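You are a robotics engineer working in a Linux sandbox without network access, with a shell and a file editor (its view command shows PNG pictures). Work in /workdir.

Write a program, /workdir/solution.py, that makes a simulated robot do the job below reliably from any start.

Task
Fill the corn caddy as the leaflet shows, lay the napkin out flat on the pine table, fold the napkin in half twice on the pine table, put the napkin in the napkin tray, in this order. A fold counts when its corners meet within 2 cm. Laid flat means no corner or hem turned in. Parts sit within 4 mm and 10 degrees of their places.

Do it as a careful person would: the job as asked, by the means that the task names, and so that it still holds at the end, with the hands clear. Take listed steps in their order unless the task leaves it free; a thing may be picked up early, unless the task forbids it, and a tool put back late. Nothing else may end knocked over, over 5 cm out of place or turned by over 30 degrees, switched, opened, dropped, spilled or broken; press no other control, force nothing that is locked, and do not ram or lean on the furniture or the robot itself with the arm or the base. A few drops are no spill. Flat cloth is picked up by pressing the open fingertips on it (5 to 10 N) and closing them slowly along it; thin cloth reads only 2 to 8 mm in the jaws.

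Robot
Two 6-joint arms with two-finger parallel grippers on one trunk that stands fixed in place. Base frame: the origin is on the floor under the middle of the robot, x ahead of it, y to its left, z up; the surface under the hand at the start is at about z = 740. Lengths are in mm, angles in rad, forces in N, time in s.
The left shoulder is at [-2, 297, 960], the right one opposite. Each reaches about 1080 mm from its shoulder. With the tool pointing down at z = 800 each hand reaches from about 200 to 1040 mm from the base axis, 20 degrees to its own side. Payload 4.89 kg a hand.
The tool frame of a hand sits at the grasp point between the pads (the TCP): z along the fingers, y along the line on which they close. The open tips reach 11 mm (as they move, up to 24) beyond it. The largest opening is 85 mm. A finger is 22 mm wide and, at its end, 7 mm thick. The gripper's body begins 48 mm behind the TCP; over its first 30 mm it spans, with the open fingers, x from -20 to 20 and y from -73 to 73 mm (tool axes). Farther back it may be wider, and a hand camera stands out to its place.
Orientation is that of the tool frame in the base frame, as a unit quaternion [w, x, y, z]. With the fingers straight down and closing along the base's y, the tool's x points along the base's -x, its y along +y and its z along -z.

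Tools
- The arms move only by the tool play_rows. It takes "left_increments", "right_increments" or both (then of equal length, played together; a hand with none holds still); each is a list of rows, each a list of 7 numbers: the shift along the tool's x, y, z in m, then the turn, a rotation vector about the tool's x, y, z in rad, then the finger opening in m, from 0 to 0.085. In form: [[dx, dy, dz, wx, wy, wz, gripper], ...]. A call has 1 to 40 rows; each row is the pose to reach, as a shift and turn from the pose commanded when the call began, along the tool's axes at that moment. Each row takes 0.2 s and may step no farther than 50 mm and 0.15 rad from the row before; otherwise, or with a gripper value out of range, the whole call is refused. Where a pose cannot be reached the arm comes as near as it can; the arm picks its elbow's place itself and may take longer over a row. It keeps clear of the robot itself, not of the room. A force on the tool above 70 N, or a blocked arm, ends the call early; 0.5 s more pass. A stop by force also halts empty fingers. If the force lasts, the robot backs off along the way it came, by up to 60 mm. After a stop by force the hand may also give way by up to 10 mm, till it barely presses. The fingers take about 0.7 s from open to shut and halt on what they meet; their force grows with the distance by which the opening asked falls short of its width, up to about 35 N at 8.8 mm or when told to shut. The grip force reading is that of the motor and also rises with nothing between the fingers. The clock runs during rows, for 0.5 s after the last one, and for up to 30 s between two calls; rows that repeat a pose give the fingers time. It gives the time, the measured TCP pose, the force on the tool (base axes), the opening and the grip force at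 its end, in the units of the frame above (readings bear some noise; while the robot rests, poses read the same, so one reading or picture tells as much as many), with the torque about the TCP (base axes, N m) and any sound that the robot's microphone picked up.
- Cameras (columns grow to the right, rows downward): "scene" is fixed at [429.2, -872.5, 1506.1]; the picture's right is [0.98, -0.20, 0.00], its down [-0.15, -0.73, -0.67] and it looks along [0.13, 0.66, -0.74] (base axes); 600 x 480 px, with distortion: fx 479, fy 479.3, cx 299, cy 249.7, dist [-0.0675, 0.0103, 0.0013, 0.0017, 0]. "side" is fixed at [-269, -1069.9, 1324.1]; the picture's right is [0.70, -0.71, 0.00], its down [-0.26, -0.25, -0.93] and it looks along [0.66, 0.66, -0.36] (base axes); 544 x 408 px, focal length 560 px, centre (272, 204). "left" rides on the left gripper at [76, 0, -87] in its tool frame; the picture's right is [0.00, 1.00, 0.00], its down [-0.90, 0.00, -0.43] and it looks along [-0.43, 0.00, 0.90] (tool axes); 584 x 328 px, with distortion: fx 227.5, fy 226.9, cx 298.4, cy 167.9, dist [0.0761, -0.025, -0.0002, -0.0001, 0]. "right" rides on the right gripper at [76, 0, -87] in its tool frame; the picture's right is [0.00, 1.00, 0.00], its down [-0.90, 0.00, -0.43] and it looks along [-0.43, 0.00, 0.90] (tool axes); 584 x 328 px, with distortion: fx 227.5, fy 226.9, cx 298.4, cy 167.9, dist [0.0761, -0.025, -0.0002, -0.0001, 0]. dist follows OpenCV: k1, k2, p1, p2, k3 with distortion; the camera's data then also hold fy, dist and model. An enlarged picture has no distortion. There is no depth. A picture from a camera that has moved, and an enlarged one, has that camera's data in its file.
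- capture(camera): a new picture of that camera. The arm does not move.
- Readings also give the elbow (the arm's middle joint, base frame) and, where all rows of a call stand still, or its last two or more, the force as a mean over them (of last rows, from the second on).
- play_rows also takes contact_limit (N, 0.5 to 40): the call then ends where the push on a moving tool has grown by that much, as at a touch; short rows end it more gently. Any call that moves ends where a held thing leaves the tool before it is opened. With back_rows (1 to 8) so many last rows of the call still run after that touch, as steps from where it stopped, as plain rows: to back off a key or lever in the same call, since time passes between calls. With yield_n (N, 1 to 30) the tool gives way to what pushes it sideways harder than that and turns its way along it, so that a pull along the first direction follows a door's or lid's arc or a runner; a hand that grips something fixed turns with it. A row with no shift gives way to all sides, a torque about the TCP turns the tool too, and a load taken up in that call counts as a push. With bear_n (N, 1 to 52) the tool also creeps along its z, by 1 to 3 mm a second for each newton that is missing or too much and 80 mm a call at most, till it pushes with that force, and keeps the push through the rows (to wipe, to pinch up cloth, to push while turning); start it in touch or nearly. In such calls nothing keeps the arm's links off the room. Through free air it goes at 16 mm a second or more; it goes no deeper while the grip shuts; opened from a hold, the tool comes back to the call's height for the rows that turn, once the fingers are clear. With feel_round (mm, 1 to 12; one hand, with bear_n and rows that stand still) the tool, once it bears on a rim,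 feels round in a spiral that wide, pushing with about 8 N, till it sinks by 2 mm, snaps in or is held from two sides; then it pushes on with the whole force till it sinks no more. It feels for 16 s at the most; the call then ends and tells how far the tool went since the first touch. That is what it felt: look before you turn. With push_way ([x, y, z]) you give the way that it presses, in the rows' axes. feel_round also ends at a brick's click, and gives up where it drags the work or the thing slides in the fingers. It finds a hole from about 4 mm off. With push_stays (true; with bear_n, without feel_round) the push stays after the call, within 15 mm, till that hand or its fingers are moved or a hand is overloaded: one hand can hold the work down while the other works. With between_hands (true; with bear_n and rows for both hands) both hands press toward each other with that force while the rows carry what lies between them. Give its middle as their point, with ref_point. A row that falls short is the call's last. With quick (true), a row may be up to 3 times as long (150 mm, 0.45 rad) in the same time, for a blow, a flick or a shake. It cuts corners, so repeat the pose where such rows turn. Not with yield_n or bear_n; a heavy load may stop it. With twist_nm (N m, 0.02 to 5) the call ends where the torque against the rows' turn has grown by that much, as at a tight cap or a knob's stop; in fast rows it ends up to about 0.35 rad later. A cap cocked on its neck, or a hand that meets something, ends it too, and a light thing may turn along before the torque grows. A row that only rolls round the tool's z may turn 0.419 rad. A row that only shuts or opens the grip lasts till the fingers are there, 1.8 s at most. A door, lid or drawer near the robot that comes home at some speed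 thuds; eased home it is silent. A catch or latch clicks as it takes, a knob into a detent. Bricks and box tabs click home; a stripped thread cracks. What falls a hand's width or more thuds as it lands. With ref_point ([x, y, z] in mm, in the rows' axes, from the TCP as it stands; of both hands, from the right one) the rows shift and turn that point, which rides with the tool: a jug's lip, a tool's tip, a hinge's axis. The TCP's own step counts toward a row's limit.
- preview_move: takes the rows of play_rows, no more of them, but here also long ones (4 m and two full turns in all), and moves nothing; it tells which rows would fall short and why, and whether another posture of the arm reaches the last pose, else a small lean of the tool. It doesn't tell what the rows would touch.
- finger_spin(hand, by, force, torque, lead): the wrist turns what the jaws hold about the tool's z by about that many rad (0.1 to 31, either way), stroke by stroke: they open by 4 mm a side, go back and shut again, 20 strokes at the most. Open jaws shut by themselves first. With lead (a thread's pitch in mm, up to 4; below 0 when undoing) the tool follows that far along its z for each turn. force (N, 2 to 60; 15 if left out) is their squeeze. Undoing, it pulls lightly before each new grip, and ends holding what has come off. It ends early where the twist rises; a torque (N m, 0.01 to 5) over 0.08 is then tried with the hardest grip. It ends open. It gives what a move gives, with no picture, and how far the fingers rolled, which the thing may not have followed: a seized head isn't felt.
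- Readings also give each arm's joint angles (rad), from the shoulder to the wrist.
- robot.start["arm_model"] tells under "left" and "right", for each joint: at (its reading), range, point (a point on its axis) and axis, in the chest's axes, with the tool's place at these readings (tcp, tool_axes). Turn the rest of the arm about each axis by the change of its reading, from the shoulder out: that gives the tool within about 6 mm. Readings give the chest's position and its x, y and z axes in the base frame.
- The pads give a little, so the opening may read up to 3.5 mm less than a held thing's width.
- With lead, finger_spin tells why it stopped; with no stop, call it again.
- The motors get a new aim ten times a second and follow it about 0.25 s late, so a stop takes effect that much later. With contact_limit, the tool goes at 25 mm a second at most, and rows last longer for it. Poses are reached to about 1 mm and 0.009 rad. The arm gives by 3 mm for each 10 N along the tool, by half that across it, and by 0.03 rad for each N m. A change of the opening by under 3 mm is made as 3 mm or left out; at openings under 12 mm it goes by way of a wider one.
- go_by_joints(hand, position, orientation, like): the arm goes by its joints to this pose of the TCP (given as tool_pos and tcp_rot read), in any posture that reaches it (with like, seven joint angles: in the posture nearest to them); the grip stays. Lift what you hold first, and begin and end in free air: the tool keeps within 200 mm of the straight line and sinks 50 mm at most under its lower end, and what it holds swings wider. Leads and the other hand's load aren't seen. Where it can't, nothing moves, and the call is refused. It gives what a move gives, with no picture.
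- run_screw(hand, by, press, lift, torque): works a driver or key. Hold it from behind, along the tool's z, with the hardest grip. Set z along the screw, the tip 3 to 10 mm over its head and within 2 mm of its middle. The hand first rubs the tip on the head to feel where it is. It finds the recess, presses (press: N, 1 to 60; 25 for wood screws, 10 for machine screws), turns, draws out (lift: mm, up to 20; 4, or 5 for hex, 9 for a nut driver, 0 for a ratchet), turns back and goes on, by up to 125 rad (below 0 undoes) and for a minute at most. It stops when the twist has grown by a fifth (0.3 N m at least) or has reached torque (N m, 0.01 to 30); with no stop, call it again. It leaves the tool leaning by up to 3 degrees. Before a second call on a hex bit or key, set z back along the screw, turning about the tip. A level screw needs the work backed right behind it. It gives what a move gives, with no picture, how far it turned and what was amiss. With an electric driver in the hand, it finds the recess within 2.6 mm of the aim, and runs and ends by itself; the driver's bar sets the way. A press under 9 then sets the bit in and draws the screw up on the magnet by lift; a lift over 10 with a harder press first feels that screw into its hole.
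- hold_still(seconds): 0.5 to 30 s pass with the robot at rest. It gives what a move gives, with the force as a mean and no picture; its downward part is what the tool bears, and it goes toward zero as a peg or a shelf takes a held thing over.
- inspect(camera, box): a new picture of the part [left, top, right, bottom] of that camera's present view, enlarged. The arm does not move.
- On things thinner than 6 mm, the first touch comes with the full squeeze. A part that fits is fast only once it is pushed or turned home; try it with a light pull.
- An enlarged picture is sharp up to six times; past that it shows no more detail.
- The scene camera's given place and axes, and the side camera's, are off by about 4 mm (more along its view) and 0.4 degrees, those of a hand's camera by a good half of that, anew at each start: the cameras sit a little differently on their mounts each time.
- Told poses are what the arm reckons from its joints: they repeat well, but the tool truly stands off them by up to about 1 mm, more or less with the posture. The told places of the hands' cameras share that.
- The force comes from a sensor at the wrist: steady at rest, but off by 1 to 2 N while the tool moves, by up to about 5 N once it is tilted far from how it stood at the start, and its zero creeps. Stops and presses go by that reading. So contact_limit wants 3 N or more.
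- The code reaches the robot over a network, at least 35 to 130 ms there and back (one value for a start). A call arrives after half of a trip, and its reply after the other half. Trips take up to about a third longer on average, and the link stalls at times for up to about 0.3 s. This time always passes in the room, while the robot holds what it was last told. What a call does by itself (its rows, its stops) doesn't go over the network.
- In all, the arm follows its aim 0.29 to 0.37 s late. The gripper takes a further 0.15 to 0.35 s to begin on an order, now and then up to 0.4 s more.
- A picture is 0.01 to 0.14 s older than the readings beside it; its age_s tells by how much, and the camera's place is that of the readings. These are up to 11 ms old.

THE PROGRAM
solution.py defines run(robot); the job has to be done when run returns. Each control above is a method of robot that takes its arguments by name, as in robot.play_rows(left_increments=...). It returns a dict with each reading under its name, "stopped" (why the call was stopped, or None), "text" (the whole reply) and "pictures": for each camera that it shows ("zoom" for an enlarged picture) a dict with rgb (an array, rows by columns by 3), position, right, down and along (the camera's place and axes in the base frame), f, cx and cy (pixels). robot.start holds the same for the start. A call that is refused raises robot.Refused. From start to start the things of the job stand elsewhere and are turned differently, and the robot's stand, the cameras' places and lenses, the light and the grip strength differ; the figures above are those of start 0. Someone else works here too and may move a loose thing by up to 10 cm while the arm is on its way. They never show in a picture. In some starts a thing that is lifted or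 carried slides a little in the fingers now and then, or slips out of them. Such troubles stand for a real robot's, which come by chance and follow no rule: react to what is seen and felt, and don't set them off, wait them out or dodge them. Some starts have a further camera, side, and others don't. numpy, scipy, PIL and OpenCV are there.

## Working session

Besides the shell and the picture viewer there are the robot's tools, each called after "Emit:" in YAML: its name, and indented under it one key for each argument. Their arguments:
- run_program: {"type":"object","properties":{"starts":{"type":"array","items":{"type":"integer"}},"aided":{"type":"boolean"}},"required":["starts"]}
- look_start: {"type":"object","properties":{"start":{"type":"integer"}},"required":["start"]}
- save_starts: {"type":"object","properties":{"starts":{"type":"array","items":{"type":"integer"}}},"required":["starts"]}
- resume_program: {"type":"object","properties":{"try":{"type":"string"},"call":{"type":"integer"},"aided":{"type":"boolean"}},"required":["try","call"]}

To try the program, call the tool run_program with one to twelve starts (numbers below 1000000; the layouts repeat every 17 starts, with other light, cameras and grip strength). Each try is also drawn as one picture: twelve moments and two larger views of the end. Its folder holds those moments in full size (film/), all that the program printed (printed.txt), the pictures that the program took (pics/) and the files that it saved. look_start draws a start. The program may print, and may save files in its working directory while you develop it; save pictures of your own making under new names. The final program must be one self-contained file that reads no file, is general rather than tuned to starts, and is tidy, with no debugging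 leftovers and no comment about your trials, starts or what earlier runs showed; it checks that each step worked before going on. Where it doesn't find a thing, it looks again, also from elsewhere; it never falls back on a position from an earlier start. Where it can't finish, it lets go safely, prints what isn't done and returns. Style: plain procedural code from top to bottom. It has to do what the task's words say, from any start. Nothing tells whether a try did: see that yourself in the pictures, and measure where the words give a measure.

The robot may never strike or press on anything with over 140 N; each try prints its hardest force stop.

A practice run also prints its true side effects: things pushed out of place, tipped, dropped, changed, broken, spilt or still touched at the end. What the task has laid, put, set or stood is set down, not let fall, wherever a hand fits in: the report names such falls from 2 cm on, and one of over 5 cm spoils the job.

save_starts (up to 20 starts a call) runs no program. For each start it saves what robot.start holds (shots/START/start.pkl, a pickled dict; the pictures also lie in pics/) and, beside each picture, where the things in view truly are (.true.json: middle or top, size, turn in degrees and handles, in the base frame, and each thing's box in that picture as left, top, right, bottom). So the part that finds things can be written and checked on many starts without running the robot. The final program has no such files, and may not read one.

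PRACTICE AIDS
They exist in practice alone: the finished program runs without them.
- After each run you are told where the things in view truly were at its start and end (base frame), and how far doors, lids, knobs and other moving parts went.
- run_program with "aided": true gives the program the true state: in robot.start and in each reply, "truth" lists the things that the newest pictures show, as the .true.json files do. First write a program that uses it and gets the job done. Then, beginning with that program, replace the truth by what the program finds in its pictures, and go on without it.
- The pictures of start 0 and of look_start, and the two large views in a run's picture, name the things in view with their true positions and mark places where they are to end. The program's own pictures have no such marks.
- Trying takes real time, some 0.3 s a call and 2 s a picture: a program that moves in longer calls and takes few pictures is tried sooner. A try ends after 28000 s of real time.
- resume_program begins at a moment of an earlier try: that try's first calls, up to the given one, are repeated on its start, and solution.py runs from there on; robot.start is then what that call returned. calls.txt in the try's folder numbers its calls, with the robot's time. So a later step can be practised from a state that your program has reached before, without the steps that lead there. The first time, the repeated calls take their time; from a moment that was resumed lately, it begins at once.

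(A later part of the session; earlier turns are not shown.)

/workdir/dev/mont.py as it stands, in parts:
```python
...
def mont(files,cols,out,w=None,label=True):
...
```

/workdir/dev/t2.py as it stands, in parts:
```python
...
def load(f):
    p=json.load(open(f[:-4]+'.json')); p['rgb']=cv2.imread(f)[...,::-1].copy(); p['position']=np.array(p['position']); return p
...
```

```bash
cd /workdir; cat dev/cloth.py dev/e5.py
```

```text
from scipy import ndimage
SIDE = 350.0
def top_map(pic, centre, half=300, z=742.0):
    g = np.arange(-half, half, dtype=float)
    X, Y = np.meshgrid(centre[0] + g, centre[1] + g)
    px = project(pic, np.dstack([X, Y, np.full_like(X, z)])).astype(np.float32)
    h, w = pic['rgb'].shape[:2]
    seen = (px[..., 0] > 0) & (px[..., 0] < w - 1) & (px[..., 1] > 0) & (px[..., 1] < h - 1)
    return cv2.remap(pic['rgb'], px[..., 0], px[..., 1], cv2.INTER_LINEAR), seen, np.array(centre[:2], float) - half
def disc(r): return cv2.getStructuringElement(cv2.MORPH_ELLIPSE, (2 * r + 1, 2 * r + 1))
def smooth(img, sigma): return cv2.GaussianBlur(np.float32(img), (0, 0), sigma)
def local_mean(img, where, sigma):
    if not where.any(): return np.zeros_like(img)
    return (smooth(img * where, sigma) + 1e-3 * img[where].mean()) / (smooth(where, sigma) + 1e-3)
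def grow(mask, r): return cv2.distanceTransform(np.uint8(~(mask > 0)), cv2.DIST_L2, 5) <= r
def cloth_map(rgb, seen):
    L = np.log(smooth(rgb, 1.2) + 4)
    bg, rg = L[..., 2] - L[..., 1], L[..., 0] - L[..., 1]
    lit = seen & (L[..., 0] > np.percentile(L[..., 0][seen], 70) - 0.6)
    wood = lit & (bg < np.percentile(bg[lit], 45))
    M = bg + 1.3 * rg
    M -= np.median(M[wood])
    red = seen & (M > 0.6) & (cv2.morphologyEx(M, cv2.MORPH_TOPHAT, np.ones((25, 25))) > 0.5)
    peaks = red & (M == cv2.dilate(M, disc(7)))
    n, lab = cv2.connectedComponents(np.uint8(grow(red, 17)))
    votes = np.bincount(lab[peaks], minlength=2); votes[0] = 0
    if votes.max() < 8: return None
    red &= lab == votes.argmax()
    level = np.median(M[peaks & red])
    bright = L[..., 0] > local_mean(L[..., 0], red, 15) - 0.5
    sure = seen & grow(red, 24) & bright & (M > 0.24 * level)
    sure = cv2.morphologyEx(np.uint8(sure), cv2.MORPH_OPEN, disc(2)) > 0
    inner = ndimage.binary_fill_holes(~grow(~grow(sure, 10), 11))
    bare = seen & ~grow(sure, 14) & (np.abs(M) < 0.2) & bright
    hi, lo = local_mean(bg, sure & ~red, 14), local_mean(bg, bare, 14)
    pale = seen & grow(sure, 17) & bright & (bg > (hi + lo) / 2) & (bg > lo + 0.06)
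    m = ndimage.binary_fill_holes(pale | inner | (sure & (M > 0.4 * level)))
    m = cv2.morphologyEx(np.uint8(m), cv2.MORPH_OPEN, disc(3))
    n, lab, st, _ = cv2.connectedComponentsWithStats(m)
    if n < 2: return None
    m = np.uint8(lab == 1 + st[1:, 4].argmax())
    inside = ~grow(m == 0, 2)
    g = np.exp(-rg)
    g = smooth((g - local_mean(g, inside, 15)) * inside, 3.5)
    gx, gy = np.gradient(g)[::-1]
    h = (np.gradient(gx, axis=1) - np.gradient(gy, axis=0) + 2j * np.gradient(gx, axis=0)) * ~grow(m == 0, 7)
    return {'mask': m, 'weave': h * h / (np.abs(h) + 1e-9), 'size': np.abs(h),
            'outline': max(cv2.findContours(m, cv2.RETR_EXTERNAL, cv2.CHAIN_APPROX_NONE)[0], key=len)[:, 0].astype(float)}
def sample(img, pts):
    p = np.round(pts).astype(int)
    return img[np.clip(p[..., 1], 0, img.shape[0] - 1), np.clip(p[..., 0], 0, img.shape[1] - 1)]
def patch(p, u, us, ns):
    n = np.array([-u[1], u[0]])
    return p + np.asarray(us, float)[:, None, None] * u + np.asarray(ns, float)[None, :, None] * n
def hems(c):
    """Straight runs of the outline, best first: (score, start, end); the cloth lies left of start->end."""
    P = c['outline']
    if cv2.contourArea(P.astype(np.float32), True) < 0: P = P[::-1]
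    V = cv2.approxPolyDP(P.astype(np.float32)[:, None], 4, True)[:, 0]
    idx = sorted(int(np.argmin(np.linalg.norm(P - v, axis=1))) for v in V)
    out = []
    for i in idx:
        for j in idx:
            d = np.linalg.norm(P[j] - P[i])
            if d < 60: continue
            u = (P[j] - P[i]) / d
            run = P[np.arange(i, j + (j < i) * len(P)) % len(P)] - P[i]
            off, al = run @ [-u[1], u[0]], run @ u
            if off.min() < -12 or off.max() > 25 or al.min() < -5 or al.max() > d + 5: continue
            band = (P[i] + run[::2, None] + np.arange(8, 30, 2)[None, :, None] * np.array([-u[1], u[0]]))
            w, s = sample(c['weave'], band).sum(), sample(c['size'], band).sum()
            fit = (w * np.exp(-4j * np.arctan2(u[1], u[0]))).real / max(0.55 * s, 1e-6)
            out.append((d * fit - np.abs(off).mean() * 2, P[i], P[j], fit))
    return sorted(out, key=lambda e: -e[0])
def tips(c):
    P = c['outline']
    k = disc(35).astype(np.float32)
    sharp = 1 - sample(cv2.filter2D(c['mask'].astype(np.float32), -1, k / k.sum()), P)
    peak = (sharp == ndimage.maximum_filter1d(sharp, 51, mode='wrap')) & (sharp > 0.55)
    return P[peak], sharp[peak]
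def hold_near(c, p, u, ahead=0.0):
    """Nearest point to p where both fingertips, closing across u, stand on cloth."""
    cand = (p + np.dstack(np.meshgrid(np.arange(-70, 71, 2), np.arange(-70, 71, 2)))).reshape(-1, 2)
    feet = patch(np.zeros(2), u, [-9, 0, 9], [-23, -15, 0, 15, 23]).reshape(-1, 2)
    cover = sample(c['mask'], cand[:, None] + feet).mean(1)
    return cand[np.argmax(cover * 200 - np.linalg.norm(cand - p, axis=1))]
def room_for_both(p, q):
    """p for the left hand, q for the right"""
    wl = p + 100 * unit(np.array([60, 290]) - p); wr = q + 100 * unit(np.array([60, -290]) - q)
    return min(np.linalg.norm(a - b) for a in (p, wl) for b in (q, wr)) > 128
def squareness(c):
    (x, y), (a, b), t = cv2.minAreaRect(c['outline'].astype(np.float32))
    box = cv2.boxPoints(((x, y), (a, b), t))
    cen = np.array([x, y])
    quad = np.array([c['outline'][np.argmax((c['outline'] - cen) @ unit(k - cen))] for k in box])
    return quad, c['mask'].sum() / SIDE ** 2
def info(tag):
    r=S['r']; log(tag,[r[h+'_tool_pos'] for h in ('left','right')],[r[h+'_width'] for h in ('left','right')])
def go(segs,**k):
    r=glide(segs,**k)
    if r['stopped'] and 'left the tool' in r['stopped']: r=glide(segs[-2:],**k)
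    return r
def view(at,tag):
    fast([{'left':([S['X']-30,S['Y']+300,1000],down(-70),85),'right':([at[0],at[1]-52,1153],down(90),85)},{'right':(None,),'n':1}])
    pic=zoom('right',[115,0,480,205])
    n=truth('napkin')
    rgb,seen,o=top_map(pic,at); c=cloth_map(rgb,seen); c['o']=o; c['rgb']=rgb
    S['k']+=1
    np.savez_compressed('map%02d.npz'%S['k'],rgb=rgb,seen=seen,o=o,true=np.array(n[0]['own_corners']) if n else 0,open=n[0]['lies_open'] if n else 0)
    if n: log('VIEW',S['k'],tag,json.dumps(n[0]['own_corners']),n[0]['lies_open'],'area %.2f'%(c['mask'].sum()/SIDE**2))
    return c
def pinch_pair(p,q,w=30):
    if p[1]<q[1]: p,q=q,p
    a=ang(p-q)-90; c=(p+q)/2; s=np.linalg.norm(p-q)
    fast([pair(c,a,max(s,240),930,w),pair(c,a,s,830,w),pair(c,a,s,769,w,2)])
    glide([{'left':(None,),'right':(None,)},{'left':(None,None,0),'right':(None,None,0),'n':5}],bear_n=7); info('pinch')
    return c,a,s
def release(c,a,s,w=34):
    glide([pair(c,a,s,768,w,3),pair(c,a,s,768,w,1),pair(c,a,s,860,w,2)])
def spread(p,q,inside,clean):
    E,Y=S['E'],S['Y']
    c,a,s=pinch_pair(p,q)
    way=1 if (inside-c)@vec(a)>0 else -1
    x0,x1=(E+440,E+60) if way>0 else (E+10,E+390)
    P=lambda x:np.array([x,Y])
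    top=1160
    go([pair(c+way*vec(a)*40,a,s-4,880),pair(c+way*vec(a)*90,a,s-4,1060),pair(P(x0),0,max(s-10,150),top)],step=80,turn=.25,quick=True)
    if clean: s=s-2
    else:
        glide([pair(P(x0),0,345,top)],contact_limit=3); info('stretch')
        s=np.linalg.norm(pose('left')[0]-pose('right')[0])-8
        go([pair(P(x0),0,s-30,top-90),pair(P(x0),0,s,top),pair(P(x0),0,s,top,n=1)],step=100,quick=True)
    go([pair(P(x0),0,s,1100),pair(P(x1+way*40),0,s,790),pair(P(x1),0,s,768,n=2)])
    release(P(x1),0,s)
    return P(x1)
def choose(c,held,variant):
    o=c['o']; cen=np.array(ndimage.center_of_mass(c['mask']))[::-1]
    def ok(p,q):
        p,q=p+o,q+o
        if p[1]<q[1]: p,q=q,p
        return room_for_both(p,q)
    area=c['mask'].sum()/SIDE**2
    if area>0.36:
        best=None
        for sc,a,b,fit in hems(c):
            u=unit(b-a); n=np.array([-u[1],u[0]])
            if held is not None and abs((a+b)[0]/2+o[0]-held[0])<60 and abs(u[1])>0.8: sc*=0.4
            if best is not None and sc<=best[0]: continue
            p,q=hold_near(c,a+14*u+25*n,u),hold_near(c,b-14*u+25*n,u)
            if ok(p,q): best=(sc,p,q,np.linalg.norm(b-a),fit)
        if best and best[0]>50:
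            log('hem',round(best[0]),round(best[3]),round(best[4],2)); return best[1]+o,best[2]+o,cen+o,best[3]>SIDE-12
    T,sh=tips(c); best=None
    for i in range(len(T)):
        for j in range(i):
            u=unit(T[i]-T[j]); n=np.array([-u[1],u[0]]); n*=np.sign((cen-T[i])@n)
            p,q=hold_near(c,T[i],u),hold_near(c,T[j],u)
            if not ok(p,q): continue
            bulge=-((c['outline']-T[i])@n).min()
            sc=sh[i]+sh[j]-bulge/200
            if best is None or sc>best[0]: best=(sc,p,q,bulge)
    log('tips',len(T),best and (round(best[0],2),round(best[3])))
    return best[1]+o,best[2]+o,cen+o,False
def fold(c,axis,two,tag):
    quad,_=squareness(c); quad=quad+c['o']
    mids=(quad+np.roll(quad,-1,0))/2
    k=0 if abs(unit(mids[0]-mids[2])[axis])>abs(unit(mids[1]-mids[3])[axis]) else 1
    p,q=mids[k],mids[k+2]; u=unit(q-p); half=np.linalg.norm(mids[1-k]-mids[3-k])/2
    if two:
        m,a,s=pinch_pair(p+u*15,q-u*15); n=vec(a)
        if axis==1: way=1
        else: way=1 if n[1]<0 else -1
        st=m+way*n*(half/2+15); en=st-way*n*(half+30)
        go([pair(m,a,s,800),pair(m,a,s,765+half+10),pair(st,a,s,765+half+15,n=2),pair(st,a,s,765+half+15,n=2)]); shot('side',tag)
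        go([pair(en+way*n*25,a,s,785),pair(en,a,s,768,n=2)]); release(en,a,s,24)
    else:
        m=(p+q)/2; a=ang(u*np.sign(u[1]))-90; n=vec(a); R=down(a+90)
        one=lambda p,z,g=None,n=1:{'right':([*p,z],R,g),'n':n}
        fast([one(m,850,30),one(m,769,30,2)]); glide([{'right':(None,)},{'right':(None,None,0),'n':5}],bear_n=7); info('pinch')
        st=m+n*(half/2+15); en=st-n*(half+30)
        go([one(m,800),one(m,765+half+20),one(st,765+half+25,n=2),one(st,765+half+25,n=2)]); shot('side',tag)
        go([one(en+n*25,785),one(en,768,n=2)]); glide([one(en,768,24,3),one(en,768,24),one(en,860,24,2)])
def run(robot):
    init(robot); no=startno(robot); t0=time.time(); S['k']=0
    T=truth('pine table')[0]['top']; S['E']=T[0]-395
    tr=[t for t in truth('napkin tray') if 'top' in t]
    b=truth('seasoning board')[0]
    y1=(tr[0]['top'][1]-110*(abs(np.cos(np.radians(tr[0]['yaw'])))+abs(np.sin(np.radians(tr[0]['yaw']))))-8) if tr else T[1]+400
    S['Y']=(b['centre'][1]+120+y1)/2; S['X']=S['E']+230
    at=np.array([S['X'],S['Y']]); held=None
    for k in range(5):
        c=view(at,'pass%d'%k)
        if truth('napkin')[0]['lies_open']>0.93 or k==4: break
        held=spread(*choose(c,held,no))
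    if truth('napkin')[0]['lies_open']>0.93:
        fold(c,0,True,'f1'); c=view(at,'fold1')
        fold(c,1,no%4!=0,'f2'); c=view(at,'fold2')
    log('real',time.time()-t0)
```

```bash
cd /workdir; for s in 0 2 3 6 7 8 10 11; do echo == $s; cut -c1-260 runs/008_start$s/log.txt; done; cat dev/mont.py
```

```text
== 0
2.2 VIEW 1 pass0 [[598.0, -128.0, 741.0], [509.0, -51.0, 741.0], [674.0, 66.0, 742.0], [656.0, -24.0, 777.0]] 0.22 area 0.23
2.2 tips 11 (np.float64(1.38), 7)
8.9 pinch [[642.6, 69.7, 765.8], [640.5, -95.4, 765.7]] [1.5, 2.0]
15.1 stopped play_rows stopped in row 2 (left hand): the force on the tool changed by as much as was asked; the c
15.1 stretch [[363.1, 109.3, 1159.4], [362.9, -181.4, 1159.3]] [1.5, 1.5]
24.0 VIEW 2 pass1 [[632.0, -229.0, 741.0], [453.0, 32.0, 742.0], [698.0, 126.0, 741.0], [678.0, -159.0, 742.0]] 0.68 area 0.70
24.0 hem 258 268 0.98
29.0 pinch [[485.0, 27.7, 765.3], [583.6, -191.8, 765.4]] [1.5, 1.5]
33.2 stopped play_rows stopped in row 1 (right hand): the force on the tool changed by as much as was asked; the 
33.2 stretch [[787.7, 87.4, 1154.9], [793.3, -157.3, 1157.2]] [1.5, 1.5]
42.1 VIEW 3 pass2 [[385.0, -223.0, 741.0], [386.0, 104.0, 741.0], [737.0, 113.0, 741.0], [735.0, -226.0, 741.0]] 0.95 area 0.97
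48.1 pinch [[721.5, -58.6, 765.2], [405.6, -62.1, 765.0]] [1.5, 0.0]
50.7 PIC side f1 [[478.0, -214.0, 741.0], [597.0, 84.0, 741.0], [826.0, -169.0, 784.0], [727.0, -122.0, 763.0]] 0.5 [[723.5, -155.7, 939.7], [405.1, -157.5, 941.1]] [1.5, 0.0]
57.5 VIEW 4 fold1 [[501.0, -219.0, 741.0], [594.0, 86.0, 741.0], [838.0, -85.0, 748.0], [728.0, -119.0, 741.0]] 0.52 area 0.53
72.3 pinch [[552.9, 264.0, 1000.9], [643.6, -78.2, 765.9]] [85.3, 0.0]
73.6 stopped play_rows stopped in row 3 (right hand): the held thing left the tool; the commanded pose is now the
75.4 PIC side f2 [[502.0, -218.0, 741.0], [593.0, 85.0, 741.0], [834.0, -89.0, 748.0], [727.0, -123.0, 741.0]] 0.52 [[553.0, 264.0, 1000.9], [731.3, -43.6, 948.5]] [85.3, 0.0]
81.2 VIEW 5 fold2 [[501.0, -219.0, 741.0], [593.0, 85.0, 741.0], [834.0, -89.0, 748.0], [727.0, -122.0, 741.0]] 0.52 area 0.53
81.2 real 549.6184177398682
== 2
2.3 VIEW 1 pass0 [[636.0, -254.0, 741.0], [584.0, -163.0, 741.0], [700.0, -27.0, 742.0], [650.0, -105.0, 784.0]] 0.22 area 0.22
2.3 tips 8 (np.float64(1.43), 11)
15.0 pinch [[678.6, -12.9, 767.7], [587.1, -142.5, 770.0]] [6.9, 2.4]
21.9 stopped play_rows stopped in row 3 (left hand): the force on the tool changed by as much as was asked; the c
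21.9 stretch [[777.5, 23.3, 1126.1], [759.6, -235.9, 1133.6]] [1.5, 2.4]
32.3 VIEW 2 pass1 [[552.0, -296.0, 741.0], [454.0, -232.0, 740.0], [402.0, -1.0, 741.0], [630.0, -46.0, 741.0]] 0.45 area 0.46
32.3 hem 182 266 0.71
44.6 pinch [[384.1, 4.8, 766.0], [610.4, -63.6, 765.5]] [1.5, 8.4]
49.8 stopped play_rows stopped in row 2 (right hand): the force on the tool changed by as much as was asked; the 
49.8 stretch [[363.5, 45.4, 1158.9], [363.3, -242.5, 1158.4]] [1.5, 1.5]
58.6 VIEW 3 pass2 [[433.0, -286.0, 741.0], [419.0, 58.0, 749.0], [760.0, 68.0, 741.0], [776.0, -246.0, 741.0]] 0.92 area 0.95
58.6 hem 331 342 1.0
64.1 pinch [[735.9, -170.5, 914.5], [447.1, -251.8, 910.0]] [0.0, 0.0]
74.5 VIEW 4 pass3 [[435.0, -277.0, 741.0], [432.0, 63.0, 748.0], [773.0, 83.0, 741.0], [785.0, -245.0, 741.0]] 0.93 area 0.96
74.5 hem 336 348 1.0
81.2 pinch [[741.9, -164.3, 915.9], [447.8, -244.3, 898.3]] [0.0, 0.0]
92.0 VIEW 5 pass4 [[435.0, -277.0, 741.0], [432.0, 63.0, 748.0], [775.0, 83.0, 741.0], [787.0, -245.0, 741.0]] 0.93 area 0.97
92.0 real 602.256965637207
== 3
2.1 VIEW 1 pass0 [[578.0, -178.0, 741.0], [508.0, -97.0, 741.0], [652.0, 10.0, 741.0], [605.0, -73.0, 793.0]] 0.22 area 0.22
2.1 tips 9 (np.float64(1.37), 8)
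13.3 pinch [[625.5, 8.7, 766.2], [523.7, -80.3, 768.0]] [1.6, 2.3]
19.3 stopped play_rows stopped in row 2 (right hand): the force on the tool changed by as much as was asked; the 
19.3 stretch [[774.7, 41.2, 1140.7], [766.8, -198.2, 1145.3]] [1.6, 2.3]
27.9 VIEW 2 pass1 [[709.0, -193.0, 741.0], [486.0, -168.0, 765.0], [397.0, 51.0, 741.0], [543.0, 108.0, 741.0]] 0.6 area 0.61
27.9 hem 193 195 1.01
40.1 pinch [[619.5, -30.3, 764.7], [678.8, -186.7, 765.5]] [0.0, 2.0]
41.4 stopped play_rows stopped in row 3 (left hand): the held thing left the tool; the commanded pose is now the 
48.0 stretch [[362.5, 98.6, 1160.0], [363.0, -246.0, 1161.2]] [0.0, 2.0]
56.4 VIEW 3 pass2 [[733.0, -257.0, 741.0], [485.0, -284.0, 749.0], [306.0, -247.0, 731.0], [502.0, -224.0, 741.0]] 0.35 area 0.34
56.4 tips 7 (np.float64(1.38), 2)
61.9 pinch [[721.1, -187.9, 919.5], [489.9, -255.7, 906.5]] [0.0, 0.0]
83.3 stretch [[362.6, 98.7, 1160.3], [362.7, -246.3, 1159.8]] [0.0, 0.0]
91.8 VIEW 4 pass3 [[752.0, -254.0, 741.0], [492.0, -285.0, 749.0], [312.0, -247.0, 752.0], [511.0, -226.0, 741.0]] 0.36 area 0.35
91.8 tips 9 (np.float64(1.39), 33)
98.5 pinch [[726.9, -179.8, 889.8], [363.3, -243.8, 892.1]] [0.0, 0.0]
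122.2 stretch [[362.9, 97.9, 1161.2], [363.9, -247.8, 1160.2]] [0.0, 0.0]
130.6 VIEW 5 pass4 [[757.0, -253.0, 741.0], [497.0, -285.0, 749.0], [318.0, -247.0, 756.0], [516.0, -226.0, 741.0]] 0.35 area 0.35
130.6 real 622.6590669155121
== 6
2.2 VIEW 1 pass0 [[567.0, -167.0, 741.0], [513.0, -74.0, 741.0], [678.0, -2.0, 745.0], [604.0, -77.0, 802.0]] 0.22 area 0.22
2.2 tips 8 (np.float64(1.17), 16)
12.1 pinch [[648.0, 11.6, 766.4], [634.4, -132.9, 765.2]] [0.0, 1.5]
19.9 stretch [[363.1, 130.9, 1160.2], [362.3, -213.8, 1159.7]] [0.0, 1.5]
29.5 VIEW 2 pass1 [[550.0, -194.0, 741.0], [449.0, -161.0, 741.0], [422.0, -173.0, 741.0], [718.0, -238.0, 748.0]] 0.32 area 0.31
29.5 tips 9 (np.float64(1.25), 10)
43.9 pinch [[527.2, -127.8, 767.7], [729.1, -201.7, 765.4]] [8.4, 4.3]
45.4 stopped play_rows stopped in row 5 (left hand): the held thing left the tool; the commanded pose is now the 
51.1 stretch [[363.5, 130.5, 1159.7], [363.2, -213.4, 1159.4]] [0.0, 1.5]
59.8 VIEW 3 pass2 [[510.0, -233.0, 743.0], [525.0, -158.0, 741.0], [458.0, -189.0, 743.0], [705.0, -185.0, 758.0]] 0.29 area 0.27
59.8 tips 9 (np.float64(1.35), 10)
65.0 pinch [[711.4, -200.0, 914.7], [476.1, -232.9, 916.7]] [0.0, 0.0]
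71.8 stretch [[362.4, 131.4, 1160.5], [362.8, -213.3, 1160.0]] [0.0, 0.0]
81.5 VIEW 4 pass3 [[510.0, -233.0, 743.0], [525.0, -158.0, 741.0], [458.0, -189.0, 743.0], [719.0, -185.0, 764.0]] 0.3 area 0.27
81.5 tips 7 (np.float64(1.36), 10)
86.3 pinch [[711.9, -199.1, 921.8], [477.8, -232.7, 913.8]] [0.0, 0.0]
94.0 stretch [[362.0, 130.8, 1159.9], [363.2, -213.5, 1160.2]] [0.0, 0.0]
102.5 VIEW 5 pass4 [[523.0, -213.0, 742.0], [536.0, -157.0, 741.0], [469.0, -188.0, 743.0], [740.0, -196.0, 751.0]] 0.3 area 0.28
102.5 real 643.0789775848389
== 7
3.0 VIEW 1 pass0 [[677.0, -168.0, 741.0], [585.0, -100.0, 741.0], [731.0, 40.0, 741.0], [752.0, -67.0, 747.0]] 0.23 area 0.24
3.0 tips 10 (np.float64(1.42), 11)
10.6 pinch [[700.0, 56.9, 766.4], [605.2, -76.6, 766.8]] [2.0, 2.0]
15.9 stretch [[799.3, 29.5, 1097.0], [760.7, -151.7, 1108.1]] [2.0, 2.0]
23.4 VIEW 2 pass1 [[764.0, -108.0, 747.0], [679.0, -117.0, 754.0], [790.0, 142.0, 741.0], [849.0, 49.0, 741.0]] 0.36 area 0.37
23.4 hem 67 162 0.46
34.6 pinch [[798.9, 105.4, 766.4], [832.5, -25.0, 765.6]] [7.2, 5.6]
36.2 stopped play_rows stopped in row 4 (left hand): the held thing left the tool; the commanded pose is now the 
43.1 stretch [[413.0, 119.8, 1159.6], [413.8, -224.4, 1160.2]] [0.0, 2.0]
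51.6 VIEW 3 pass2 [[751.0, -192.0, 742.0], [516.0, -221.0, 751.0], [493.0, -165.0, 741.0], [693.0, -220.0, 741.0]] 0.36 area 0.38
51.6 tips 8 (np.float64(1.17), 14)
62.8 pinch [[546.2, -224.0, 766.3], [780.3, -244.1, 765.3]] [2.0, 3.6]
67.3 stretch [[773.9, 24.1, 1131.1], [833.7, -178.2, 1141.8]] [2.0, 2.4]
75.0 VIEW 4 pass3 [[820.0, -126.0, 753.0], [736.0, -6.0, 741.0], [731.0, 68.0, 742.0], [770.0, -158.0, 740.0]] 0.25 area 0.26
75.0 tips 8 (np.float64(1.39), 0)
81.6 pinch [[759.9, 3.5, 767.3], [780.0, -143.1, 765.9]] [0.8, 1.6]
86.0 stretch [[834.2, 33.9, 1034.5], [860.2, -154.8, 1081.5]] [0.8, 1.6]
93.5 VIEW 5 pass4 [[830.0, -208.0, 741.0], [827.0, -26.0, 752.0], [786.0, 50.0, 741.0], [876.0, -224.0, 741.0]] 0.22 area 0.23
93.5 real 799.6516749858856
== 8
2.2 VIEW 1 pass0 [[557.0, -134.0, 741.0], [492.0, -54.0, 741.0], [646.0, 49.0, 742.0], [585.0, -38.0, 793.0]] 0.23 area 0.23
2.2 tips 9 (np.float64(1.24), 5)
9.8 pinch [[613.5, 49.4, 765.8], [625.1, -94.8, 765.5]] [2.0, 2.7]
14.8 stopped play_rows stopped in row 2 (left hand): the force on the tool changed by as much as was asked; the c
14.8 stretch [[362.1, 6.6, 1156.8], [362.9, -221.3, 1158.4]] [2.0, 2.7]
23.2 VIEW 2 pass1 [[543.0, -312.0, 748.0], [438.0, -55.0, 757.0], [755.0, 82.0, 741.0], [692.0, -173.0, 749.0]] 0.76 area 0.76
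23.2 hem 312 343 0.95
28.9 pinch [[741.5, 45.1, 764.7], [458.3, -69.4, 765.1]] [2.0, 0.0]
39.3 VIEW 3 pass2 [[639.0, -147.0, 741.0], [680.0, 61.0, 741.0], [402.0, 71.0, 744.0], [716.0, 96.0, 741.0]] 0.36 area 0.36
39.3 tips 7 (np.float64(1.44), 5)
50.8 pinch [[704.6, 66.4, 764.9], [418.6, 47.4, 766.6]] [0.7, 6.8]
53.7 stopped play_rows stopped in row 11 (left hand): the held thing left the tool; the commanded pose is now the
61.3 stretch [[776.1, 36.3, 1142.0], [772.7, -257.5, 1154.4]] [0.0, 1.7]
71.0 VIEW 4 pass3 [[609.0, -177.0, 741.0], [695.0, -304.0, 742.0], [408.0, -261.0, 741.0], [669.0, -112.0, 741.0]] 0.34 area 0.35
71.0 tips 6 (np.float64(1.33), 22)
86.2 pinch [[426.4, -228.9, 765.1], [701.1, -279.0, 765.5]] [6.8, 8.5]
90.9 stretch [[766.7, 28.0, 1148.2], [792.3, -259.2, 1158.7]] [2.0, 1.7]
100.7 VIEW 5 pass4 [[713.0, -258.0, 741.0], [426.0, -225.0, 741.0], [375.0, 57.0, 741.0], [658.0, 75.0, 741.0]] 0.81 area 0.82
100.7 real 858.7376685142517
== 10
2.2 VIEW 1 pass0 [[577.0, -181.0, 741.0], [503.0, -107.0, 741.0], [643.0, 3.0, 741.0], [589.0, -79.0, 803.0]] 0.22 area 0.22
2.2 tips 5 (np.float64(1.29), 10)
12.3 pinch [[628.6, 19.3, 766.4], [522.9, -82.0, 766.3]] [6.8, 7.1]
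17.8 stopped play_rows stopped in row 2 (right hand): the force on the tool changed by as much as was asked; the 
17.8 stretch [[692.9, 12.8, 1158.3], [693.7, -224.8, 1157.8]] [1.9, 2.5]
27.2 VIEW 2 pass1 [[486.0, -307.0, 741.0], [356.0, -245.0, 741.0], [342.0, -36.0, 742.0], [443.0, 23.0, 741.0]] 0.46 area 0.48
27.2 hem 281 328 0.88
37.2 pinch [[420.9, 3.5, 765.5], [457.6, -292.0, 765.1]] [1.2, 0.0]
41.5 stretch [[263.3, 67.0, 1159.4], [262.8, -277.8, 1159.9]] [1.2, 0.0]
46.7 stopped play_rows stopped in row 14 (left hand): the held thing left the tool; the commanded pose is now the
51.9 VIEW 3 pass2 [[356.0, 62.0, 756.0], [377.0, -73.0, 753.0], [312.0, 75.0, 741.0], [638.0, 70.0, 741.0]] 0.36 area 0.35
51.9 tips 5 (np.float64(1.29), 26)
62.3 pinch [[311.0, 84.2, 765.5], [604.9, 62.1, 765.3]] [0.0, 1.6]
67.2 stretch [[262.7, 67.4, 1159.9], [263.9, -278.0, 1160.1]] [0.0, 1.6]
76.1 VIEW 4 pass3 [[372.0, -257.0, 741.0], [250.0, -210.0, 752.0], [395.0, -229.0, 741.0], [656.0, -297.0, 744.0]] 0.39 area 0.39
76.1 hem 132 164 0.87
92.8 pinch [[390.4, -163.0, 765.9], [268.1, -223.2, 765.1]] [1.6, 0.0]
102.4 stretch [[693.0, 66.9, 1160.2], [693.1, -278.4, 1159.4]] [1.6, 0.0]
111.2 VIEW 5 pass4 [[646.0, -10.0, 741.0], [428.0, 40.0, 741.0], [413.0, 69.0, 753.0], [652.0, 17.0, 770.0]] 0.27 area 0.29
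111.2 real 896.8821747303009
== 11
2.0 VIEW 1 pass0 [[450.0, -60.0, 741.0], [362.0, 9.0, 741.0], [498.0, 124.0, 741.0], [488.0, 30.0, 796.0]] 0.24 area 0.24
2.0 tips 7 (np.float64(1.43), 4)
12.1 pinch [[478.3, 155.3, 767.2], [377.1, 42.0, 769.1]] [5.6, 5.6]
13.6 stopped play_rows stopped in row 5 (left hand): the held thing left the tool; the commanded pose is now the 
21.3 stretch [[643.2, 170.4, 1159.9], [642.5, -174.2, 1161.6]] [0.0, 1.9]
30.9 VIEW 2 pass1 [[414.0, -99.0, 741.0], [297.0, -214.0, 756.0], [367.0, -211.0, 744.0], [571.0, -69.0, 741.0]] 0.28 area 0.28
30.9 tips 8 (np.float64(1.33), 18)
45.5 pinch [[261.0, -168.4, 766.8], [481.6, -186.4, 766.0]] [7.1, 7.8]
46.6 stopped play_rows stopped in row 3 (right hand): the held thing left the tool; the commanded pose is now the
52.1 stretch [[643.1, 171.0, 1159.8], [644.0, -173.9, 1159.5]] [0.0, 0.0]
60.2 VIEW 3 pass2 [[410.0, -101.0, 741.0], [286.0, -215.0, 757.0], [357.0, -215.0, 745.0], [571.0, -83.0, 749.0]] 0.29 area 0.30
60.2 tips 10 (np.float64(1.25), 0)
67.5 pinch [[499.1, -187.3, 765.2], [276.9, -187.9, 766.0]] [0.0, 1.6]
73.9 stretch [[212.1, 171.4, 1160.6], [213.0, -173.4, 1159.0]] [0.0, 1.6]
82.3 VIEW 4 pass3 [[307.0, -132.0, 746.0], [536.0, -208.0, 741.0], [406.0, -211.0, 741.0], [312.0, -80.0, 741.0]] 0.32 area 0.31
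82.3 tips 13 (np.float64(1.18), 50)
88.6 pinch [[327.3, -111.7, 765.6], [584.4, -192.5, 766.2]] [1.2, 1.9]
95.5 stretch [[643.7, 172.5, 1159.6], [642.4, -173.1, 1160.2]] [1.2, 1.9]
96.8 stopped play_rows stopped in row 3 (left hand): the arm was blocked; the commanded pose is now the measured 
104.6 VIEW 5 pass4 [[266.0, 176.0, 741.0], [362.0, -157.0, 748.0], [231.0, 11.0, 741.0], [552.0, 29.0, 745.0]] 0.48 area 0.48
104.6 real 842.5847146511078
import sys,cv2,numpy as np,glob
def mont(files,cols,out,w=None,label=True):
    ims=[]
    for f in files:
        im=cv2.imread(f) if isinstance(f,str) else f.copy()
        if w: im=cv2.resize(im,(w,int(im.shape[0]*w/im.shape[1])),interpolation=cv2.INTER_AREA if w<im.shape[1] else cv2.INTER_CUBIC)
        if isinstance(f,str) and label: cv2.putText(im,(f.split('/')[-3] if f.count('/')>=2 else '')+' '+f.split('/')[-1][:-4],(3,14),0,0.45,(255,255,0),1)
        ims.append(im)
    W=max(i.shape[1] for i in ims); rows=[]
    for r in range(0,len(ims),cols):
        row=ims[r:r+cols]; H=max(i.shape[0] for i in row); R=np.zeros((H,W*cols,3),np.uint8)
        for j,i in enumerate(row): R[:i.shape[0],j*W:j*W+i.shape[1]]=i
        rows.append(R)
    cv2.imwrite(out,np.vstack(rows))
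if __name__=='__main__':
    mont(sys.argv[3:],int(sys.argv[1]),'/workdir/v/m.png',int(sys.argv[2]) or None)
```

```bash
cd /workdir; ls runs/008_start0 runs/008_start0/pics; cut -c1-150 runs/008_start0/calls.txt | head -40; python3 -c "import mujoco" 
```

```text
runs/008_start0:
calls.txt
film
film.png
log.txt
map01.npz
map02.npz
map03.npz
map04.npz
map05.npz
pics
printed.txt
solution.py

runs/008_start0/pics:
000_left.json
000_left.png
000_right.json
000_right.png
000_scene.json
000_scene.png
000_side.json
000_side.png
002_zoom.json
002_zoom.png
014_zoom.json
014_zoom.png
026_zoom.json
026_zoom.png
031_side.json
031_side.png
036_zoom.json
036_zoom.png
042_side.json
042_side.png
047_zoom.json
047_zoom.png
1 2.2 s play_rows
2 2.2 s inspect
3 4.7 s play_rows
4 8.9 s play_rows
5 11.3 s play_rows
6 15.1 s play_rows
7 16.6 s play_rows
8 20.1 s play_rows
9 22.1 s play_rows
10 24.0 s play_rows
11 24.1 s inspect
12 26.2 s play_rows
13 29.0 s play_rows
14 31.9 s play_rows
15 33.2 s play_rows
16 34.8 s play_rows
17 38.3 s play_rows
18 40.3 s play_rows
19 42.1 s play_rows
20 42.2 s inspect
21 45.1 s play_rows
22 48.1 s play_rows
23 50.7 s play_rows
24 50.8 s capture
25 53.0 s play_rows
26 55.0 s play_rows
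27 57.5 s play_rows
28 57.6 s inspect
29 59.7 s play_rows
30 72.3 s play_rows
31 73.6 s play_rows
32 75.4 s play_rows
33 75.5 s capture
34 77.7 s play_rows
35 79.7 s play_rows
36 81.2 s play_rows
37 81.3 s inspect
```

```bash
cd /workdir; python3 - <<'E'
import numpy as np,cv2,sys
sys.path.insert(0,'dev')
from mont import mont
ims=[]
for s,ks in ((0,(1,2,3,4)),(2,(1,2,3,4)),(8,(1,2,3,5))):
    for k in ks:
        d=np.load(f'runs/008_start{s}/map{k:02d}.npz'); ims.append(np.ascontiguousarray(d['rgb'][50:550,50:550,::-1]))
mont(ims,4,'v/m.png',400)
E
```

```text
(no output)
```

View /workdir/v/m.png

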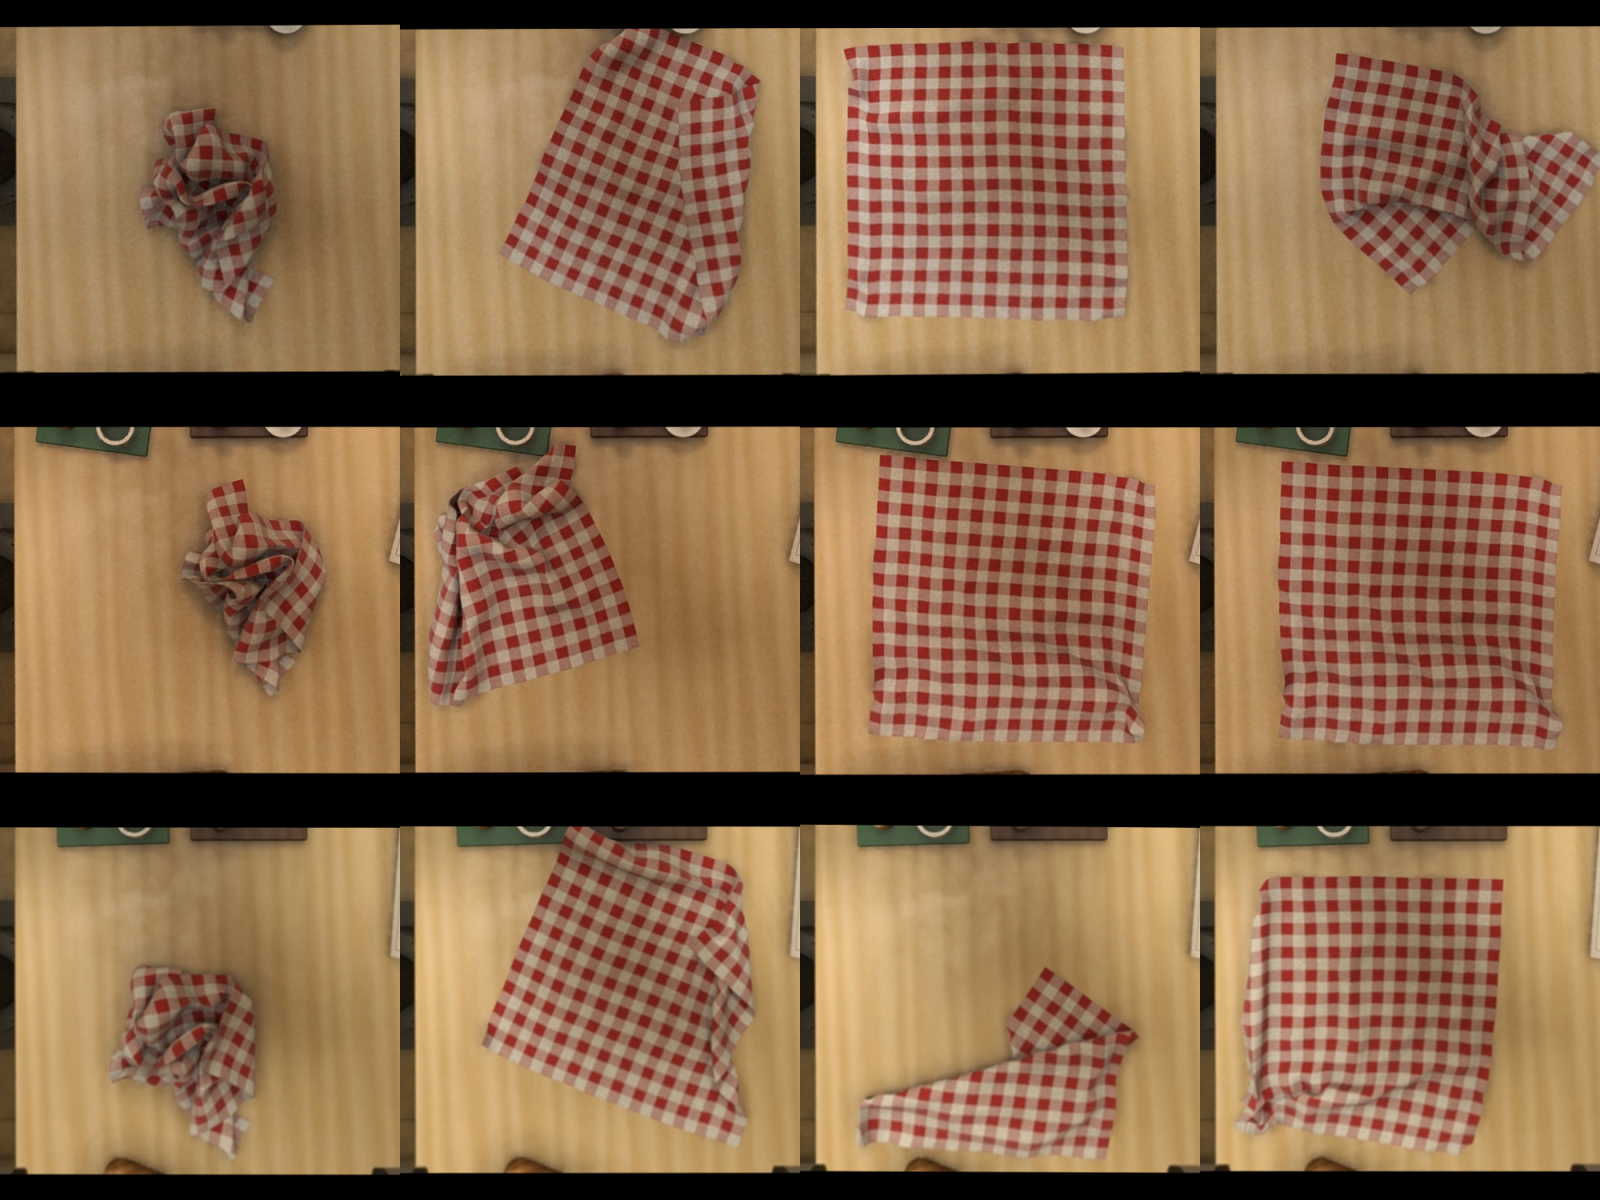

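```bash
cd /workdir; python3 -c "import mujoco; print(mujoco.__version__)" 2>&1; cat dev/kin.py
```

```text
3.10.0
def arm_pose(hand, q):
    m = S['model'][hand]
    R, t, pts, axes = np.eye(3), np.zeros(3), [], []
    for i in (0, 1, 3, 4, 5, 6):
        a = np.array(m['axis'][i]); a = a / np.linalg.norm(a); p = np.array(m['point'][i])
        pts.append(R @ p + t); axes.append(R @ a)
        Ri = cv2.Rodrigues(a * (q[i] - m['at'][i]))[0]
        t = t + R @ (p - Ri @ p); R = R @ Ri
    c = S['chest']
    return R @ np.array(m['tcp']) + t + c, R @ np.array(m['tool_axes']).T, np.array(pts) + c, np.array(axes)
def solve(hand, q, p, R, n=12):
    q = np.array(q, float)
    for _ in range(n):
        pc, Rc, pts, axes = arm_pose(hand, q)
        e = np.r_[(p - pc) / 300, cv2.Rodrigues(R @ Rc.T)[0].ravel()]
        if np.abs(e).max() < 2e-3: return q, True
        J = np.vstack([np.cross(axes, pc - pts).T / 300, axes.T])
        dq = J.T @ np.linalg.solve(J @ J.T + 1e-4 * np.eye(6), e)
        q[[0, 1, 3, 4, 5, 6]] += dq * min(1, 0.4 / np.abs(dq).max())
    return q, False
def follow(hand, q, way):
    p0, R0, _, _ = arm_pose(hand, q); out=[]
    for p, R in way:
        p=np.array(p,float)
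        w = Rot.from_matrix(R0.T @ R).as_rotvec(); n = max(1, int(np.linalg.norm(w) / .15), int(np.linalg.norm(p - p0) / 50)); ok=True; mx=0
        for i in range(1, n + 1):
            q2, o = solve(hand, q, p0 + (p - p0) * i / n, R0 @ Rot.from_rotvec(w * i / n).as_matrix()); ok&=o; mx=max(mx,np.abs(q2-q).max()); q=q2
        out.append((q.copy(),ok,mx)); p0,R0=p,R
    return out
```

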